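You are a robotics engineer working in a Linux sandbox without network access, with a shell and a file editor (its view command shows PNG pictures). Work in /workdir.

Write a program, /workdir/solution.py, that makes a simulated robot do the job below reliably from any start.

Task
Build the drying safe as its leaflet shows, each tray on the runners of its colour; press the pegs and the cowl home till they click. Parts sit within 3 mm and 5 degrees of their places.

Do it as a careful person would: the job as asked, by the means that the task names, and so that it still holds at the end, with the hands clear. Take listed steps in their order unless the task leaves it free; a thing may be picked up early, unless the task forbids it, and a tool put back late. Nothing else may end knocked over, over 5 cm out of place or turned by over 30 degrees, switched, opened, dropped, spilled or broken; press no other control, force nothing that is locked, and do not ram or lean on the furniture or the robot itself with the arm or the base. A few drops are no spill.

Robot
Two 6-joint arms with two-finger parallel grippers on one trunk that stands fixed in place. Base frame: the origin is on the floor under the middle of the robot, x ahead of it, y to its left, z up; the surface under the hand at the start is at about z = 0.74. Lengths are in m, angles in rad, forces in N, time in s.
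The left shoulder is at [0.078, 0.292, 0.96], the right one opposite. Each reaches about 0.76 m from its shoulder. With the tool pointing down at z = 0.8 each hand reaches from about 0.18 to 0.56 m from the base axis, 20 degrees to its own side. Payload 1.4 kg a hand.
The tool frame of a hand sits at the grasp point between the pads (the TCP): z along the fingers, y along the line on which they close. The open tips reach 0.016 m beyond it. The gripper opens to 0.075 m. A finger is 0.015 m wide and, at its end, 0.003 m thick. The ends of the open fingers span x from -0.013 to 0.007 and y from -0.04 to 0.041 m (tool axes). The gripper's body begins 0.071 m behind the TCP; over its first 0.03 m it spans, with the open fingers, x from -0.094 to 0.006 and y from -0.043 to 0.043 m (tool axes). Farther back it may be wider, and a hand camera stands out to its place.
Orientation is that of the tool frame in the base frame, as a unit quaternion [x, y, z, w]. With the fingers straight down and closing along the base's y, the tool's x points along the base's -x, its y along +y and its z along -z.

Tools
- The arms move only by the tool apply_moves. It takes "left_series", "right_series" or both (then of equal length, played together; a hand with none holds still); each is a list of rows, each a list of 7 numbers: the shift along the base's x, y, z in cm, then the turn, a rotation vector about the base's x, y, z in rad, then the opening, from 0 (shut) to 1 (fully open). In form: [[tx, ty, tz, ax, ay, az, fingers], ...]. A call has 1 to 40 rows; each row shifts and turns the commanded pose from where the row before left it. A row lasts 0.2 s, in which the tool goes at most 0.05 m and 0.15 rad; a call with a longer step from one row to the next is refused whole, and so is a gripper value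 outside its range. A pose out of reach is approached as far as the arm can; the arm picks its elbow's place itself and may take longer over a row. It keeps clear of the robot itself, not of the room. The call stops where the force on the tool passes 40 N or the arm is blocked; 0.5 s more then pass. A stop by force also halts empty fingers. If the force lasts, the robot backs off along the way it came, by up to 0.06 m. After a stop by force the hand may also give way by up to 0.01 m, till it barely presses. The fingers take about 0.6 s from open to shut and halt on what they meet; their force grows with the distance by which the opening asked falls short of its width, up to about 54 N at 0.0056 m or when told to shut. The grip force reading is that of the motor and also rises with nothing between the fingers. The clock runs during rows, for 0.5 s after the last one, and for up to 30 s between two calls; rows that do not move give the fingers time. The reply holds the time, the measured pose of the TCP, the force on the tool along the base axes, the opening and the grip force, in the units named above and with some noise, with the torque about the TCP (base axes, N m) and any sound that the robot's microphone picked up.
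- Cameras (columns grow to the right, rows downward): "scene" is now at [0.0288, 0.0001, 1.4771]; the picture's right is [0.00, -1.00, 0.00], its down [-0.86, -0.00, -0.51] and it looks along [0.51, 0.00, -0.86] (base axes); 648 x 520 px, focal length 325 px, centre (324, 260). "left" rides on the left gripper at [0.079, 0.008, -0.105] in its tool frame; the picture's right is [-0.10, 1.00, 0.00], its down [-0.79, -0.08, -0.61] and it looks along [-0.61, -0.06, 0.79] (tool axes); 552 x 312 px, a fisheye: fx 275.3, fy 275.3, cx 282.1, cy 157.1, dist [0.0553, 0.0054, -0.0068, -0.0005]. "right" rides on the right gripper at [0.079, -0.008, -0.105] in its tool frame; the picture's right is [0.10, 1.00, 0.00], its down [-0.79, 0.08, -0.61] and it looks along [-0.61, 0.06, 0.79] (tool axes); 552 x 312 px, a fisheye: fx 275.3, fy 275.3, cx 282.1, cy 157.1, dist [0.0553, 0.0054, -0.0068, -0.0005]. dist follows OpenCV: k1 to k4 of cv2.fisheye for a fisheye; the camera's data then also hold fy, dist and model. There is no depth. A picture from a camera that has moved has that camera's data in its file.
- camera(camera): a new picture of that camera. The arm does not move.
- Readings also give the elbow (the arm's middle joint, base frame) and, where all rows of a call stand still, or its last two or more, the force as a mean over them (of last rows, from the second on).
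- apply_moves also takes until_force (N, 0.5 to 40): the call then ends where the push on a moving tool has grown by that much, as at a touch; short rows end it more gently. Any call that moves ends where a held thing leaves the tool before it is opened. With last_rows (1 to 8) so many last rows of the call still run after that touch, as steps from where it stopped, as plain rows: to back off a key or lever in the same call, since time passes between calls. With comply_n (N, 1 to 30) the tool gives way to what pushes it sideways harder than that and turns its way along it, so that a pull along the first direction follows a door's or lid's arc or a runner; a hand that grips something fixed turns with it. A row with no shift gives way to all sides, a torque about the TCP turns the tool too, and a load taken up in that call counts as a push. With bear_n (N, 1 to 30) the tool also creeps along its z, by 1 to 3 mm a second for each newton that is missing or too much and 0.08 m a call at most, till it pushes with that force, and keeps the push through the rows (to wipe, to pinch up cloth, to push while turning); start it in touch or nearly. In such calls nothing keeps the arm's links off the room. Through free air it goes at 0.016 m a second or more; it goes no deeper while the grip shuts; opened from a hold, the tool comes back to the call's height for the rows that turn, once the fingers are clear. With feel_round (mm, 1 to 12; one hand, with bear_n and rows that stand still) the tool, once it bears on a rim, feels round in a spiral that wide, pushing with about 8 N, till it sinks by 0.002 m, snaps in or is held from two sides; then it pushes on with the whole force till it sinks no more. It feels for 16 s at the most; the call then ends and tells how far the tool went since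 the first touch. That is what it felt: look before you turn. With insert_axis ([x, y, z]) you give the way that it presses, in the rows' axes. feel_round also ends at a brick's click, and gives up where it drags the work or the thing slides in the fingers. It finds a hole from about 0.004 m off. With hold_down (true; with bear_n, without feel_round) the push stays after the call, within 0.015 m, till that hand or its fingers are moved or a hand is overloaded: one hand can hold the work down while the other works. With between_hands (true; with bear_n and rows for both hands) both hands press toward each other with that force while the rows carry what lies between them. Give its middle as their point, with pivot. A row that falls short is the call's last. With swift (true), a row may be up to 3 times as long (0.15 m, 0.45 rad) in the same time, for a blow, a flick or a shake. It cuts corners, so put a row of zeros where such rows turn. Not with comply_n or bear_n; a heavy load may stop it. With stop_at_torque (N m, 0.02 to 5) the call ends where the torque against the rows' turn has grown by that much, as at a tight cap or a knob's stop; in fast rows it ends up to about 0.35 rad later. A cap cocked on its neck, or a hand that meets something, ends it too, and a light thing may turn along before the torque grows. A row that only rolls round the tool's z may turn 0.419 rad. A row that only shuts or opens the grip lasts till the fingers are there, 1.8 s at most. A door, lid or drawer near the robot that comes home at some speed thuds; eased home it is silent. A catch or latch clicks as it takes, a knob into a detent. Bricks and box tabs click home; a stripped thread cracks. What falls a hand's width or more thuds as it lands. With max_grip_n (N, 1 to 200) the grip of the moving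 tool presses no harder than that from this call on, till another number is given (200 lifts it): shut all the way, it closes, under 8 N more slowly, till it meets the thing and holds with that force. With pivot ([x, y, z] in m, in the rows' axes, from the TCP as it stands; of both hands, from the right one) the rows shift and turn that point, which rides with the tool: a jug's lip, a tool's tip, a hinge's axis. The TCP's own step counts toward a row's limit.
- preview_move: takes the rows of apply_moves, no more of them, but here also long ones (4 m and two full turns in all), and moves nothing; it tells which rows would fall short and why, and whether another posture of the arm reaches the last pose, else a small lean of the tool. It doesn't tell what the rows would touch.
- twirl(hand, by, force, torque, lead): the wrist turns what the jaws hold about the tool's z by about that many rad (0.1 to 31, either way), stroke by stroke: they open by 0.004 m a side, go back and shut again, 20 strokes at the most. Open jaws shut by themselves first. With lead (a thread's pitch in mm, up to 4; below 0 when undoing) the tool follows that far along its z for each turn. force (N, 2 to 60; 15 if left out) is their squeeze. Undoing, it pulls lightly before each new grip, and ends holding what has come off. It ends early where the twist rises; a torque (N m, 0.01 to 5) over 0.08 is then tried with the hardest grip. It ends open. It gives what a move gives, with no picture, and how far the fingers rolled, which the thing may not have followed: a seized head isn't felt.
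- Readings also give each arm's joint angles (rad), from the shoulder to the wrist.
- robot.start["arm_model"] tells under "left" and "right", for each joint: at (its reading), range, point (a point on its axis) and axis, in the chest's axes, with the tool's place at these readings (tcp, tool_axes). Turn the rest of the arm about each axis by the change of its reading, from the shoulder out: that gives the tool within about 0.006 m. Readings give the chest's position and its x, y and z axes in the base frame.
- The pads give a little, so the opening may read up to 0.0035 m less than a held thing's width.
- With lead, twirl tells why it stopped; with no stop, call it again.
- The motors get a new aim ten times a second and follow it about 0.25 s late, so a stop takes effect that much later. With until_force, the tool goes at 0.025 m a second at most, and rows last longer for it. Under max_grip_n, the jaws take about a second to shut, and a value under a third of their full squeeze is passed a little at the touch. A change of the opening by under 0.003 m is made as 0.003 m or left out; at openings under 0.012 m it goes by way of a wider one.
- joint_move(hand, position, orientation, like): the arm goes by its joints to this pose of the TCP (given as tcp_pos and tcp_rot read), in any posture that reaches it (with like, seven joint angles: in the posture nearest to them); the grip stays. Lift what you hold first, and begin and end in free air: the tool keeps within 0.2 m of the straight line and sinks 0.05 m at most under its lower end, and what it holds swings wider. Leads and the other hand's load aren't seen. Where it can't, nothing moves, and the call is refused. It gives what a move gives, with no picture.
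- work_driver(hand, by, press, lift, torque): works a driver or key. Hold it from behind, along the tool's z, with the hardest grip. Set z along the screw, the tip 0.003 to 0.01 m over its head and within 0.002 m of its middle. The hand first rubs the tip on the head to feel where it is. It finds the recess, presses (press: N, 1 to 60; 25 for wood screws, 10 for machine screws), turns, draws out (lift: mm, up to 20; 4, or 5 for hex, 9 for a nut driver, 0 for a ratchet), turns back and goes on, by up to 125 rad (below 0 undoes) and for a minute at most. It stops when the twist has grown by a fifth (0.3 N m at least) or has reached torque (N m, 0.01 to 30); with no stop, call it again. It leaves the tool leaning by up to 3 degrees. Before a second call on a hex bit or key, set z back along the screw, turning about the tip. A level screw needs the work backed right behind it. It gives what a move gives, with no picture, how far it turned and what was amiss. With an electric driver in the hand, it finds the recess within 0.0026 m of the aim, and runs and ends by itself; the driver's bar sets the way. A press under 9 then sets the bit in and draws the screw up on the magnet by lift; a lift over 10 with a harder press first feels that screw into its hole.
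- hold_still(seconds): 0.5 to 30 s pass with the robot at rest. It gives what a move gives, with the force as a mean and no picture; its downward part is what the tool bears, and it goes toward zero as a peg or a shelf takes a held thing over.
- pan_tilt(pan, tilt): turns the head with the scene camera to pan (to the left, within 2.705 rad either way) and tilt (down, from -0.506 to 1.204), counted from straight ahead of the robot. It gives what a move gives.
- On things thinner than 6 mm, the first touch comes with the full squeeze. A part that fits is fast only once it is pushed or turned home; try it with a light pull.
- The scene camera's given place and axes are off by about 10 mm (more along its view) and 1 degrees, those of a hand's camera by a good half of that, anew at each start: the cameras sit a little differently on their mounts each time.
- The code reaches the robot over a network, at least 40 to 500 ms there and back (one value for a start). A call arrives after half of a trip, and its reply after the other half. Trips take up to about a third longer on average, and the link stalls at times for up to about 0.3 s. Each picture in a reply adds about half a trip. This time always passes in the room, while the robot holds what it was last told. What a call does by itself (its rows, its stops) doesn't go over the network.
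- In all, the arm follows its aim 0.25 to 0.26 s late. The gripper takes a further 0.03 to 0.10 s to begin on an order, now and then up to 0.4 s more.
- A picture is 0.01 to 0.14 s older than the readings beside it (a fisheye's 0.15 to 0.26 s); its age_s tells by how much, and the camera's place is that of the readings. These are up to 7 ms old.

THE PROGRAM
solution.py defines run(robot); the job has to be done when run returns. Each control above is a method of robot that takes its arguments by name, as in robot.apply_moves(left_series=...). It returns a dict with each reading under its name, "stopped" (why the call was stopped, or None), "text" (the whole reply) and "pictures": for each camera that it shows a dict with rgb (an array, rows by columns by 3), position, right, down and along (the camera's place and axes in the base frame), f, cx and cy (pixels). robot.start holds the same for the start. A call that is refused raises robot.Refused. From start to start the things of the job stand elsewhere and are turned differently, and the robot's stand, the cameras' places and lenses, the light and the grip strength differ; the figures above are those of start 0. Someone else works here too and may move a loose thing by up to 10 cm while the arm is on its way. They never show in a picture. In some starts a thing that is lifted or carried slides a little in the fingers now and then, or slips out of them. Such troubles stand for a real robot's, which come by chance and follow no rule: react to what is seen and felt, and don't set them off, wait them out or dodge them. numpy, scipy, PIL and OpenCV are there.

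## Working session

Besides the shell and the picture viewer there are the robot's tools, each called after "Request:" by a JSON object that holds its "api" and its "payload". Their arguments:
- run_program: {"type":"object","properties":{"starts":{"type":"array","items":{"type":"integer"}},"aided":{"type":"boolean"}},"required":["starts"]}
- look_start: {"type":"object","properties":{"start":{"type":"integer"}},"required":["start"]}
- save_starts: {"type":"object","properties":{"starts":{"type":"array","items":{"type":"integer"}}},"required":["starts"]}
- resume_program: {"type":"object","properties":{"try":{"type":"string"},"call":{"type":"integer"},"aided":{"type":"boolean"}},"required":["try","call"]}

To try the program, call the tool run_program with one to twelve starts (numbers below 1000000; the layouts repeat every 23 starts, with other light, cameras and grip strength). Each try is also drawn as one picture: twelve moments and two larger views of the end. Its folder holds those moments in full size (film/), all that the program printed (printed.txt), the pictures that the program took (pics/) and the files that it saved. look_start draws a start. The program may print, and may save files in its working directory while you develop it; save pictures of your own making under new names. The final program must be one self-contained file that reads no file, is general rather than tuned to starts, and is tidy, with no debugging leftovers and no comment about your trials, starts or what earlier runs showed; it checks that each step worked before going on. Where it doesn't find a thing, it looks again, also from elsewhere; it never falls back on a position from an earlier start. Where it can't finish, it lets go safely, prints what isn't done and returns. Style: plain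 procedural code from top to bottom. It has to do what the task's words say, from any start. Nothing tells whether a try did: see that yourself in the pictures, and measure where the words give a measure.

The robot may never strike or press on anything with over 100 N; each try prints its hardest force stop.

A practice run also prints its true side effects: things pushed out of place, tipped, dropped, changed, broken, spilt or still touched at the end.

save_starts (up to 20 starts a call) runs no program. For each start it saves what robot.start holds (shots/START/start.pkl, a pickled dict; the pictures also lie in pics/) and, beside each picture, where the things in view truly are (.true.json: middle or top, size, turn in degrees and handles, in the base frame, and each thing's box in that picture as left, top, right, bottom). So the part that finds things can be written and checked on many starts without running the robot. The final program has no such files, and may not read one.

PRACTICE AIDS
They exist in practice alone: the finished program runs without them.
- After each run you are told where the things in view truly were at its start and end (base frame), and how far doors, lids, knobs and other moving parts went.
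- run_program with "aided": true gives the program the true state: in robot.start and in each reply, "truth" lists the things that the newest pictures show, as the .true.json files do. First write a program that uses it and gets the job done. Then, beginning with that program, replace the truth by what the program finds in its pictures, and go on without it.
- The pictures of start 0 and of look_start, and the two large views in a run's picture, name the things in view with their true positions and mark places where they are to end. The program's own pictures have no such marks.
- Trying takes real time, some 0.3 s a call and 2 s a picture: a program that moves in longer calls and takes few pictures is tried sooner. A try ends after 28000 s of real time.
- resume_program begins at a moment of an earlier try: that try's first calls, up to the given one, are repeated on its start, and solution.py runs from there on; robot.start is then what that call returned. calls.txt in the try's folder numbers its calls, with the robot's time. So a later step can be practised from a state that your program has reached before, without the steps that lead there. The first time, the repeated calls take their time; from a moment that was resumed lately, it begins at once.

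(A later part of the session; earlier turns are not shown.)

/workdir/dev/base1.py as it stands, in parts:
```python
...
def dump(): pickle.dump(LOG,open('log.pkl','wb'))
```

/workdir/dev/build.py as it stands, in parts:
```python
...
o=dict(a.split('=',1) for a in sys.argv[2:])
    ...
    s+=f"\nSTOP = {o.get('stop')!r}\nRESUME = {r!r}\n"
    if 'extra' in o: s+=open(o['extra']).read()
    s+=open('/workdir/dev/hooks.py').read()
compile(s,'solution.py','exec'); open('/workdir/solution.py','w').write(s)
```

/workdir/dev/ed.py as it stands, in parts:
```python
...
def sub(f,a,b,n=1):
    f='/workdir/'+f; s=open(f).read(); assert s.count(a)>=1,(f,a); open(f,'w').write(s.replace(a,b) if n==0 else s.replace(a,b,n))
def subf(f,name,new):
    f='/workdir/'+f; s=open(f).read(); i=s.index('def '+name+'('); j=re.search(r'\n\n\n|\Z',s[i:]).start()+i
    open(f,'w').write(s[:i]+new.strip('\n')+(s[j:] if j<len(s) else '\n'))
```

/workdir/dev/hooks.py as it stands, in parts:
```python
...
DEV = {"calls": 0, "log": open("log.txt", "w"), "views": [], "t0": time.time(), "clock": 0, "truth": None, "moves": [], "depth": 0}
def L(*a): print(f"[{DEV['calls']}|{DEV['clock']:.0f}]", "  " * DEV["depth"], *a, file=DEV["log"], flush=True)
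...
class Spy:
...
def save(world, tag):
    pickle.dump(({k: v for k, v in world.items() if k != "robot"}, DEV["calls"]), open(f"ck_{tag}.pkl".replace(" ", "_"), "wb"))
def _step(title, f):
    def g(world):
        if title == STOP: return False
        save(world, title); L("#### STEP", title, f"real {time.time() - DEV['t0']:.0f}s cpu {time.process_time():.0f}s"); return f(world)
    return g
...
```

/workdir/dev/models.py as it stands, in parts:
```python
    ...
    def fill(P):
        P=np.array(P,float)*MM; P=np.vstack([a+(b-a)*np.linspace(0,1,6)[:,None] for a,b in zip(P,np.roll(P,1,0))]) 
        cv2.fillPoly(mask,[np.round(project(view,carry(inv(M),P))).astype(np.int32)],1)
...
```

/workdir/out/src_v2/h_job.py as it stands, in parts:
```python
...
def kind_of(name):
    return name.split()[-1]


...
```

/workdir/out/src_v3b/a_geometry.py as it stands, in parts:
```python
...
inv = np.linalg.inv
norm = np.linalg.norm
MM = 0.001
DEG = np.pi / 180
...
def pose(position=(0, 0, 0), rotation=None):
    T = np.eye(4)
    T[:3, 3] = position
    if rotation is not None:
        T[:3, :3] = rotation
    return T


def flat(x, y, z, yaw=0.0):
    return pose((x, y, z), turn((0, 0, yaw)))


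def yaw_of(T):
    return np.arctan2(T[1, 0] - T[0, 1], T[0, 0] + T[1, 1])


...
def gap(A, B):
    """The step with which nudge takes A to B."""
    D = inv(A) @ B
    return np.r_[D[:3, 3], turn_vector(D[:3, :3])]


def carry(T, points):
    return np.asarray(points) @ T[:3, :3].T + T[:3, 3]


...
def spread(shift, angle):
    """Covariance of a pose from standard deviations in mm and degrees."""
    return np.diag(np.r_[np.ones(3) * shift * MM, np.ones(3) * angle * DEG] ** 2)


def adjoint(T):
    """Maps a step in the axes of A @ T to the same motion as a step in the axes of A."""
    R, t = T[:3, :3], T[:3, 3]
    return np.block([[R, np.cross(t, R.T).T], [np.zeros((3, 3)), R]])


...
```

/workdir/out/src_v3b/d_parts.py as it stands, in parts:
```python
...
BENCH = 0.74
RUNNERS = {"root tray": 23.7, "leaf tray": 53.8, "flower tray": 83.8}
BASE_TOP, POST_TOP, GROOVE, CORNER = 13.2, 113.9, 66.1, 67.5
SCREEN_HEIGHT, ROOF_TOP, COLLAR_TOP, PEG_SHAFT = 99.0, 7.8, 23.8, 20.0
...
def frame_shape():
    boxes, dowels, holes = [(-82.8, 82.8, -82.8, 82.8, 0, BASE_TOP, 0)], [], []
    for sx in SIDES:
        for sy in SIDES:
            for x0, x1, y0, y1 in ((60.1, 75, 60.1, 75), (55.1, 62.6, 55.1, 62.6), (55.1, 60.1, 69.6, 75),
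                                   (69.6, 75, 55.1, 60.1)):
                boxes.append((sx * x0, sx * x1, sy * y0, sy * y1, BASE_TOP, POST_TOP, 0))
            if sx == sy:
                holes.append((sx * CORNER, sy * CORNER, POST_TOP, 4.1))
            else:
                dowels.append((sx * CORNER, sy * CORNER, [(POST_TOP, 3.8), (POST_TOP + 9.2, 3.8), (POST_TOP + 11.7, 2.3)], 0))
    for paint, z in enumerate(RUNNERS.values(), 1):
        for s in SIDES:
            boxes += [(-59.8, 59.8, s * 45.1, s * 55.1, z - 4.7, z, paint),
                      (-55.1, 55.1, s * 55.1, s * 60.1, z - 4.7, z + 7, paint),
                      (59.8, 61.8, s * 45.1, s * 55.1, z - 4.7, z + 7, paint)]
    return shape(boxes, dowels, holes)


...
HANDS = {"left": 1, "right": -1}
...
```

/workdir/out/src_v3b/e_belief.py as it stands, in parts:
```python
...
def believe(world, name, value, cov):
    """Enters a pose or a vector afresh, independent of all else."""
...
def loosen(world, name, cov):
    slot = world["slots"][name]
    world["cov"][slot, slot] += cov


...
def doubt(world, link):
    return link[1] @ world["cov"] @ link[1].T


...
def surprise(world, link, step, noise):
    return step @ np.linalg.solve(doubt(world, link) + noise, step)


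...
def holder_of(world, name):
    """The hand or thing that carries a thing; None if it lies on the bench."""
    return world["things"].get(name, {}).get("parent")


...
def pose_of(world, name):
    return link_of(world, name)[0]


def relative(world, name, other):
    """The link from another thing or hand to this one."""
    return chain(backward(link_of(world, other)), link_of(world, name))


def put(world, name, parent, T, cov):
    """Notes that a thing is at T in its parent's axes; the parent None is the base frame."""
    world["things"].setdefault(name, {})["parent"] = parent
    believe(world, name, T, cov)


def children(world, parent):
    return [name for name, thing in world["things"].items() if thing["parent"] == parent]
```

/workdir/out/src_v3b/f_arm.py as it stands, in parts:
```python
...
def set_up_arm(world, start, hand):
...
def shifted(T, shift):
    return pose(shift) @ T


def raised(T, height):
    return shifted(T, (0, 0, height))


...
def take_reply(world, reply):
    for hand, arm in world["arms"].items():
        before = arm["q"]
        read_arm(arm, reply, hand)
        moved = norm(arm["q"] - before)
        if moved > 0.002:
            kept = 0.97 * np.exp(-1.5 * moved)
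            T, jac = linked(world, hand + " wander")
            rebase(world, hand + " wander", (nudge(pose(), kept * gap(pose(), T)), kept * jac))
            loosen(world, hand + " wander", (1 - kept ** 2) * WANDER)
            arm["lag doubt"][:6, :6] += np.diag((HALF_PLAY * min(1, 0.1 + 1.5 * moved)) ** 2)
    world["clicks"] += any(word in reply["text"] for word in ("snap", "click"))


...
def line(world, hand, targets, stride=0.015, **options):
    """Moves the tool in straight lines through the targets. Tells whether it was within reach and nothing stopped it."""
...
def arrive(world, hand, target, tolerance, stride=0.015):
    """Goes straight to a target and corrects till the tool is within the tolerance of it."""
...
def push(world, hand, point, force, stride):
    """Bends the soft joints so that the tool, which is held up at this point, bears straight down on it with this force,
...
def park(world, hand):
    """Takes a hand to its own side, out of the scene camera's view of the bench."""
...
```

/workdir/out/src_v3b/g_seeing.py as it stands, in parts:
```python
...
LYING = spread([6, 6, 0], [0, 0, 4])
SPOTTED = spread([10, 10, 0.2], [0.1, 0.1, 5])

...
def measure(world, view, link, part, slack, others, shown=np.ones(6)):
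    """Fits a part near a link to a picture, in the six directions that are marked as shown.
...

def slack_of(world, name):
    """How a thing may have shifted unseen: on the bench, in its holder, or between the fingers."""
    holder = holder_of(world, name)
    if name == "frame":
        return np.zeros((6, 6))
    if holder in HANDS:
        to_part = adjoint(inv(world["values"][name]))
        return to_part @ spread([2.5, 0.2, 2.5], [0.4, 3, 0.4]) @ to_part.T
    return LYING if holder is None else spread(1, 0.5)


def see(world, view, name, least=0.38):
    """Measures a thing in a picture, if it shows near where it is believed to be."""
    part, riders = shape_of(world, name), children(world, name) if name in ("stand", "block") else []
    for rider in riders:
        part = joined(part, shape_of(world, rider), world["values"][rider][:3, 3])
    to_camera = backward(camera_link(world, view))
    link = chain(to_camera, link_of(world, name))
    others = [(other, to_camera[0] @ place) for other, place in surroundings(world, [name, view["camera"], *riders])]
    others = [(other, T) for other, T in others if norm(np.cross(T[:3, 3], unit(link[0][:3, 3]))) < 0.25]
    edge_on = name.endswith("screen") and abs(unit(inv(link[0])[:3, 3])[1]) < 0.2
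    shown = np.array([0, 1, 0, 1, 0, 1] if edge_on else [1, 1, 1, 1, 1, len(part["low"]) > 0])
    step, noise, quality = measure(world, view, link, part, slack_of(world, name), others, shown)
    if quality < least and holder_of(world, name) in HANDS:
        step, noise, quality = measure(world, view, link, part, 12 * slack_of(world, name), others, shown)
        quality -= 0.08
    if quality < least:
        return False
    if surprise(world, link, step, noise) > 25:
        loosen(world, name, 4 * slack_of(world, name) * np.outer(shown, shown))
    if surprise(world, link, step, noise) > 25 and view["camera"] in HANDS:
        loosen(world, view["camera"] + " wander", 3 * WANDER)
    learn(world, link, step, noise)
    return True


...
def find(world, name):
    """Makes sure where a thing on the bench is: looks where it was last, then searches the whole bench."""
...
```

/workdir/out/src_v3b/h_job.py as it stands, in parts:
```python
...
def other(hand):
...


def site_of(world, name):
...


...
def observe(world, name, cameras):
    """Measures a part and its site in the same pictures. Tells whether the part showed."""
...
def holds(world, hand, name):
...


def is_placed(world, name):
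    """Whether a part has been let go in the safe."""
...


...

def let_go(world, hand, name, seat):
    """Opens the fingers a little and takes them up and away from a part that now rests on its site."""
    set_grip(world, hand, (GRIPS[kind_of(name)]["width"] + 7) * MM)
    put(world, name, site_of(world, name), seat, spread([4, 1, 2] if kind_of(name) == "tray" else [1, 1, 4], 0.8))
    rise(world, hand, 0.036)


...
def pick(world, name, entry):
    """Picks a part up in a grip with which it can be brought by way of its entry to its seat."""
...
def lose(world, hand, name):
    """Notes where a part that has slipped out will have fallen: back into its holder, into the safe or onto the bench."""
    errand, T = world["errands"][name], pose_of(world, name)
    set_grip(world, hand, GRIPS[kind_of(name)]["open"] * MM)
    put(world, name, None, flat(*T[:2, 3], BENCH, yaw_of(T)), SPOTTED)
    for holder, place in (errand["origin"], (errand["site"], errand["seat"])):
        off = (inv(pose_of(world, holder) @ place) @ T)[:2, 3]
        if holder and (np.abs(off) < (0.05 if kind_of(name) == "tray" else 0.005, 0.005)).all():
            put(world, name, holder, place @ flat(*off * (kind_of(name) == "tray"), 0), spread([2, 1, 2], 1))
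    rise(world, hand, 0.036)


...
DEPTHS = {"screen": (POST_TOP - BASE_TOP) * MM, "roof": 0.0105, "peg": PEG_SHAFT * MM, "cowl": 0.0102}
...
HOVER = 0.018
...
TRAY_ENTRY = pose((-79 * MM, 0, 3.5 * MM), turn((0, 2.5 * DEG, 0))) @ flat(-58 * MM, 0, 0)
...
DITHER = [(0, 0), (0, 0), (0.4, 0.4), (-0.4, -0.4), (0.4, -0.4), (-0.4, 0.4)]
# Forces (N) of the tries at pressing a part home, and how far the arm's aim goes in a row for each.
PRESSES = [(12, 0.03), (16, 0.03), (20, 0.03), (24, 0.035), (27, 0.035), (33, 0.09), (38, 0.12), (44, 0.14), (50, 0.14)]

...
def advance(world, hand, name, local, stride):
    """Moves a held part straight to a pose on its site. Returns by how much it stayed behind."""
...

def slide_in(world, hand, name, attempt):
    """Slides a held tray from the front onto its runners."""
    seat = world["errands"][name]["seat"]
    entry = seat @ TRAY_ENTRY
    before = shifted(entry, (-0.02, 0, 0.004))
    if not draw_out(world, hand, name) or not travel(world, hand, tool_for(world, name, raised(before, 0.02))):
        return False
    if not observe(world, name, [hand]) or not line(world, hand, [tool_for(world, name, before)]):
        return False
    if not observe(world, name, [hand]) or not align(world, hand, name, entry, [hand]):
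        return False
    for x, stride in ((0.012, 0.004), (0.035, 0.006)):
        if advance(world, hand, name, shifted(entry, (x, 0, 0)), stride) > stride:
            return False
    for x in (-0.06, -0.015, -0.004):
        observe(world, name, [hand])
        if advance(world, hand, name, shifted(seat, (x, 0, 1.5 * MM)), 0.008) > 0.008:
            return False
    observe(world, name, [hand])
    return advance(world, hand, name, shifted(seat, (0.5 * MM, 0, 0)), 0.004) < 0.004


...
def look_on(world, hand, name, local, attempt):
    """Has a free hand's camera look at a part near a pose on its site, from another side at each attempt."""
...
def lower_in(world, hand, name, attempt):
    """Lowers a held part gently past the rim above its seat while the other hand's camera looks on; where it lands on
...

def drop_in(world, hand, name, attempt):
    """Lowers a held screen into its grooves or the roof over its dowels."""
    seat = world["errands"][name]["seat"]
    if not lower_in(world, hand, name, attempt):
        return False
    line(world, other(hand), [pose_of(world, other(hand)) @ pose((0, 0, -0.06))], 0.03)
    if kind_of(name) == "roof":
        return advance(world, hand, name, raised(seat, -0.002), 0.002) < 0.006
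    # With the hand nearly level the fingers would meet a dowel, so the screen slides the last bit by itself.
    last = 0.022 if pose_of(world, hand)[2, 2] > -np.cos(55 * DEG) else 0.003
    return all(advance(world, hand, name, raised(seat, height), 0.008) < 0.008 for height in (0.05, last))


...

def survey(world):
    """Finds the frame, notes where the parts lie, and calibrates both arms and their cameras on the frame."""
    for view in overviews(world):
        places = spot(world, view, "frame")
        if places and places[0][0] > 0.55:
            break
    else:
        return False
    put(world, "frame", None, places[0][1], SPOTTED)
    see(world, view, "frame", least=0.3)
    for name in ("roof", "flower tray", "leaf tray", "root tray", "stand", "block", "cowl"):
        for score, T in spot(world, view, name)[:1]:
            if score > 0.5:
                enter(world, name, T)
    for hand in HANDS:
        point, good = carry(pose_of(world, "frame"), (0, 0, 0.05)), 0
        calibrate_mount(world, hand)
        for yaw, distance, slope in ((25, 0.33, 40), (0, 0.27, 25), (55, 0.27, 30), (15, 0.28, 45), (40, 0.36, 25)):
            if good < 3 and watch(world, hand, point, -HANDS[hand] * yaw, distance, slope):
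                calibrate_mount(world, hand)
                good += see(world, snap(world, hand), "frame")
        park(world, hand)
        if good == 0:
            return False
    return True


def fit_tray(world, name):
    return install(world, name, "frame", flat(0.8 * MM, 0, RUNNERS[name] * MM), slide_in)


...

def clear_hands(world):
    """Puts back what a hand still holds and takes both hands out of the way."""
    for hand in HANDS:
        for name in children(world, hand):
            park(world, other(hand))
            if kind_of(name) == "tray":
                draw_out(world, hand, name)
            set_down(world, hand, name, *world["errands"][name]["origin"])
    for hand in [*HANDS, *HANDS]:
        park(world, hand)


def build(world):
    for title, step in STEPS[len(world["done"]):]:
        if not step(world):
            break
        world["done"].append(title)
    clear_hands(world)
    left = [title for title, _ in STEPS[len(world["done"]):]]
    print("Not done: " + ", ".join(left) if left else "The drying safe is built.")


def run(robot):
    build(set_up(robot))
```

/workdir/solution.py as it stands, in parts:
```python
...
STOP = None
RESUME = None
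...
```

```bash
cd /workdir; cat src/a_geometry.py | head -60; python - <<'E'
import sys; sys.path.insert(0,'dev')
from ed import *
# ---- arm
subf('src/f_arm.py','arrive','''def arrive(world, hand, target, tolerance):
    """Goes straight to a target and corrects till the tool is within the tolerance, which grows with each try."""
    for attempt in range(6):
        if not line(world, hand, [target]):
            return False
        if norm(gap(pose_of(world, hand), target)[:3]) < tolerance * (1 + attempt / 4):
            return True
    return False
''')
sub('src/f_arm.py','''world["clicks"] += any(''','''world["clicked"] |= any(''')
# ---- seeing
subf('src/g_seeing.py','slack_of','''def slacks_of(world, name):
    """How a thing may have shifted unseen: on the bench, in its holder or between the fingers. A second, wider allowance
    is for one that may have slid far or fallen askew."""
    holder = holder_of(world, name)
    if name == "frame":
        return [np.zeros((6, 6))]
    if holder in HANDS:
        to_part = adjoint(inv(world["values"][name]))
        slide = to_part @ spread([2.5, 0.2, 2.5], [0.4, 3, 0.4]) @ to_part.T
        return [slide, 12 * slide]
    if holder is None:
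        return [LYING, ASKEW] if name in world["fallen"] else [LYING]
    return [spread([2, 1, 0.2], [0.1, 0.1, 0.5]) if kind_of(name) == "tray" else spread(1, 0.5)]
''')
sub('src/g_seeing.py','''    step, noise, quality = measure(world, view, link, part, slack_of(world, name), others, shown)
    if quality < least and holder_of(world, name) in HANDS:
        step, noise, quality = measure(world, view, link, part, 12 * slack_of(world, name), others, shown)
        quality -= 0.08
    if quality < least:
        return False
    if surprise(world, link, step, noise) > 25:
        loosen(world, name, 4 * slack_of(world, name) * np.outer(shown, shown))
''','''    slack, *wider = slacks_of(world, name)
    step, noise, quality = measure(world, view, link, part, slack, others, shown)
    if wider and quality < 0.58:
        second = measure(world, view, link, part, wider[0], others, shown)
        if second[2] - 0.08 > quality:
            step, noise, quality, slack = second[0], second[1], second[2] - 0.08, wider[0]
    if quality < least:
        return False
    if surprise(world, link, step, noise) > 25:
        loosen(world, name, 4 * slack * np.outer(shown, shown))
''')
sub('src/g_seeing.py','''SPOTTED = spread''','''ASKEW = spread([6, 6, 6], [5, 5, 4])
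SPOTTED = spread''')
# ---- job
H='src/h_job.py'
sub(H,'''def let_go(world, hand, name, seat):''','''def rest(world, name, holder, seat, looseness=1):
    """Notes that a part has been left at about this seat; a tray may be off along its runners, any other part upward."""
    cov = spread([3, 1, 0.3], [0.2, 0.2, 0.8]) if kind_of(name) == "tray" else spread([1, 1, 4], 0.8)
    put(world, name, holder, seat, looseness * cov)


def let_go(world, hand, name, seat):''')
sub(H,'''    put(world, name, site_of(world, name), seat, spread([4, 1, 2] if kind_of(name) == "tray" else [1, 1, 4], 0.8))
''','''    rest(world, name, site_of(world, name), seat)
''')
sub(H,'''    put(world, name, None, flat(*T[:2, 3], BENCH, yaw_of(T)), SPOTTED)
    for holder''','''    put(world, name, None, flat(*T[:2, 3], BENCH, yaw_of(T)), SPOTTED)
    world["fallen"].add(name)
    for holder''')
sub(H,'''            put(world, name, holder, place @ flat(*off * (kind_of(name) == "tray"), 0), spread([2, 1, 2], 1))
''','''            rest(world, name, holder, place @ flat(*off * (kind_of(name) == "tray"), 0))
''')
sub(H,'def slide_in(world, hand, name, attempt):\n    """Slides a held tray from the front onto its runners."""','def slide_in(world, hand, name):\n    """Slides a held tray from the front along its runners up to their stops."""')
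sub(H,'shifted(seat, (0.5 * MM, 0, 0)), 0.004) < 0.004','shifted(seat, (1.5 * MM, 0, 0)), 0.004) < 0.006')
s=open(H).read(); i=s.index('def drop_in(')
s=s[:i]+'''def drop_in(world, hand, name):
    """Takes a held screen down its grooves or the roof down its dowels."""
    seat = world["errands"][name]["seat"]
    line(world, other(hand), [pose_of(world, other(hand)) @ pose((0, 0, -0.06))], 0.03)
    if kind_of(name) == "roof":
        return advance(world, hand, name, raised(seat, -0.002), 0.002) < 0.006
    # With the hand nearly level the fingers would meet a dowel, so the screen slides the last bit by itself.
    last = 0.022 if pose_of(world, hand)[2, 2] > -np.cos(55 * DEG) else 0.003
    return all(advance(world, hand, name, raised(seat, height), 0.008) < 0.008 for height in (0.05, last))


def press_home(world, hand, name):
    """Presses a held peg or the cowl straight down, harder each time, till it clicks."""
    park(world, other(hand))
    advance(world, hand, name, world["errands"][name]["seat"], 0.004)
    for force, stride in PRESSES:
        if world["clicked"] or not holds(world, hand, name):
            break
        push(world, hand, carry(pose_of(world, name), (0, 0, 0.02)), force, stride)
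    return world["clicked"]


def insert(world, hand, name, attempt):
    """Brings a held part to its seat. Tells whether it got there."""
    world["clicked"] = False
    if kind_of(name) == "tray":
        return slide_in(world, hand, name)
    if not lower_in(world, hand, name, attempt):
        return False
    return press_home(world, hand, name) if kind_of(name) in PRESSED else drop_in(world, hand, name)


def is_seated(world, hand, name):
    """Checks a part that has been let go in the safe. A pressed one must have clicked; any other must be seen on its
    seat, and before the answer is no, it is looked at again from elsewhere."""
    kind, site, seat = kind_of(name), site_of(world, name), world["errands"][name]["seat"]
    if kind in PRESSED:
        return world["clicked"]
    left_at = world["values"][name]
    for attempt, looseness in enumerate((1, 1, 6)):
        rest(world, name, site, left_at, looseness)
        if attempt == 0:
            seen = observe(world, name, [hand if kind == "tray" else other(hand)])
        else:
            park(world, hand)
            seen = look_on(world, other(hand), name, raised(seat, 0.07 if kind == "screen" else 0.02), attempt)
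        link = relative(world, name, site)
        off, unsure = gap(seat, link[0]), np.sqrt(np.diag(doubt(world, link))[:3].max())
        if seen and norm(off[:3]) < 2.6 * MM and norm(off[3:]) < 3 * DEG and unsure < 2 * MM:
            return True
    return False


def install(world, name, site, seat):
    """Picks a part up, fits it and checks it; begins anew where it slips out, will not go in or sits amiss."""
    errand = world["errands"][name] = {"site": site, "seat": seat}
    entry = TRAY_ENTRY if kind_of(name) == "tray" else flat(0, 0, DEPTHS[kind_of(name)] + HOVER)
    for attempt in range(6):
        if holder_of(world, name) not in HANDS and not pick(world, name, entry):
            return False
        hand = holder_of(world, name)
        if holds(world, hand, name) and insert(world, hand, name, attempt):
            let_go(world, hand, name, errand["seat"])
        elif not holds(world, hand, name):
            lose(world, hand, name)
        if is_placed(world, name) and is_seated(world, hand, name):
            return True
    return False


# ---------------------------------------------------------------- the job

# The places to fill, in the leaflet's order: what each part is fitted to, its seat there (mm) and its turn (degrees).
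PLACES = {
    "root tray": ("frame", (0.6, 0, RUNNERS[0]), 0),
    "leaf tray": ("frame", (0.6, 0, RUNNERS[1]), 0),
    "flower tray": ("frame", (0.6, 0, RUNNERS[2]), 0),
    "left screen": ("frame", (0, GROOVE, BASE_TOP), 0),
    "right screen": ("frame", (0, -GROOVE, BASE_TOP), 0),
    "back screen": ("frame", (GROOVE, 0, BASE_TOP), 90),
    "front screen": ("frame", (-GROOVE, 0, BASE_TOP), 90),
    "roof": ("frame", (0, 0, POST_TOP), 0),
    "back peg": ("roof", (CORNER, CORNER, ROOF_TOP - PEG_SHAFT), 0),
    "front peg": ("roof", (-CORNER, -CORNER, ROOF_TOP - PEG_SHAFT), 0),
    "cowl": ("roof", (0, 0, COLLAR_TOP), 0),
}


def set_up(robot):
    """Everything that the program knows, to begin with."""
    world = {"robot": robot, "slots": {}, "values": {}, "cov": np.zeros((0, 0)), "arms": {}, "things": {}, "errands": {},
             "fallen": set(), "clicked": False}
    for hand in HANDS:
        set_up_arm(world, robot.start, hand)
    believe(world, "scene", pose(), spread([8, 8, 15], 0.8))
    take_reply(world, robot.pan_tilt(pan=0.0, tilt=0.98))
    return world


'''+s[s.index('def survey('):s.index('def fit_tray(')]+'''def fill(world, place):
    """Chooses the part for a place and installs it there."""
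    site, position, yaw = PLACES[place]
    name, holder = place, {"screen": "stand", "peg": "block"}.get(kind_of(place))
    if holder and holder not in world["things"] and not find(world, holder):
        return False
    if holder == "stand":
        # The back screen is taken with the hand nearly level, so its neighbours in the stand go first.
        row = sorted(children(world, "stand"), key=lambda screen: -pose_of(world, screen)[1, 3])
        name = row[1 if place == "right screen" else 0]
    elif holder == "block":
        name = min(children(world, "block"), key=lambda peg: pose_of(world, peg)[0, 3])
    return install(world, name, site, flat(*np.array(position) * MM, yaw * DEG))


'''+s[s.index('def clear_hands('):s.index('def build(')]+'''def run(robot):
    world, to_do = set_up(robot), list(PLACES)
    if survey(world):
        while to_do and fill(world, to_do[0]):
            to_do.pop(0)
    clear_hands(world)
    print("Not done: " + ", ".join(to_do) if to_do else "The drying safe is built.")
'''
open(H,'w').write(s)
sub(H,'''# Forces (N) of the tries at pressing a part home, and how far the arm's aim goes in a row for each.
''','''# The kinds of part that are pressed home; the forces (N) of the tries at it, each with the aim's step in a row (m).
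PRESSED = ("peg", "cowl")
''')
sub('src/d_parts.py','RUNNERS = {"root tray": 23.7, "leaf tray": 53.8, "flower tray": 83.8}','RUNNERS = (23.7, 53.8, 83.8)')
sub('src/d_parts.py','enumerate(RUNNERS.values(), 1)','enumerate(RUNNERS, 1)')
# ---- hooks
s=open('dev/hooks.py').read(); s=s[:s.index('def _step(')]+'''def run(robot):
    spy = Spy(robot)
    try:
        if RESUME:
            world, DEV["calls"] = pickle.loads(RESUME); world["robot"] = spy
            world.setdefault("fallen", set()); world.setdefault("clicked", False)
        else: world = set_up(spy); world["done"] = []
        titles = ["survey", *PLACES]
        for title in titles[len(world["done"]):]:
            if title == STOP: break
            save(world, title); L("#### STEP", title, f"real {time.time() - DEV['t0']:.0f}s cpu {time.process_time():.0f}s"); DEV["step"] = title
            if not (survey(world) if title == "survey" else fill(world, title)): break
            world["done"].append(title)
        clear_hands(world)
        print("Not done:", titles[len(world["done"]):])
        save(world, "end"); L("END", len(world["done"]), f"real {time.time() - DEV['t0']:.0f}s cpu {time.process_time():.0f}s")
    finally:
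        pickle.dump((DEV["views"], DEV["moves"]), open("views.pkl", "wb"))
'''
open('dev/hooks.py','w').write(s)
s=open('dev/build.py').read()
s=s.replace("""    if 'extra' in o: s+=open(o['extra']).read()
    s+=open('/workdir/dev/hooks.py').read()
""","""    s+=open('/workdir/dev/hooks.py').read()
    if 'extra' in o: s+=open(o['extra']).read()
""")
open('dev/build.py','w').write(s)
E
python dev/build.py dev; grep -n "RUNNERS\|slack_of\|clicks\|functools" src/*.py
```

```text
import functools

import cv2
import numpy as np
from scipy.ndimage import gaussian_filter1d
from scipy.spatial.transform import Rotation

inv = np.linalg.inv
norm = np.linalg.norm
MM = 0.001
DEG = np.pi / 180


# ---------------------------------------------------------------- poses

def turn(vector):
    """Rotation matrix of a rotation vector."""
    return cv2.Rodrigues(np.asarray(vector, float))[0]


def turn_vector(matrix):
    return Rotation.from_matrix(matrix).as_rotvec()


def pose(position=(0, 0, 0), rotation=None):
    T = np.eye(4)
    T[:3, 3] = position
    if rotation is not None:
        T[:3, :3] = rotation
    return T


def flat(x, y, z, yaw=0.0):
    return pose((x, y, z), turn((0, 0, yaw)))


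def yaw_of(T):
    return np.arctan2(T[1, 0] - T[0, 1], T[0, 0] + T[1, 1])


def nudge(T, step):
    """T shifted by step[:3] and turned by step[3:], both in its own axes."""
    return T @ pose(step[:3], turn(step[3:]))


def gap(A, B):
    """The step with which nudge takes A to B."""
    D = inv(A) @ B
    return np.r_[D[:3, 3], turn_vector(D[:3, :3])]


def carry(T, points):
    return np.asarray(points) @ T[:3, :3].T + T[:3, 3]


def unit(v):
    return v / (norm(v, axis=-1, keepdims=True) + 1e-12)


def spread(shift, angle):
src/a_geometry.py:1:import functools
src/d_parts.py:6:RUNNERS = (23.7, 53.8, 83.8)
src/d_parts.py:24:    for paint, z in enumerate(RUNNERS, 1):
src/d_parts.py:107:@functools.lru_cache(maxsize=None)
src/h_job.py:340:    """Presses a held peg or the cowl straight down, harder each time, till it clicks."""
src/h_job.py:402:    "root tray": ("frame", (0.6, 0, RUNNERS[0]), 0),
src/h_job.py:403:    "leaf tray": ("frame", (0.6, 0, RUNNERS[1]), 0),
src/h_job.py:404:    "flower tray": ("frame", (0.6, 0, RUNNERS[2]), 0),
```

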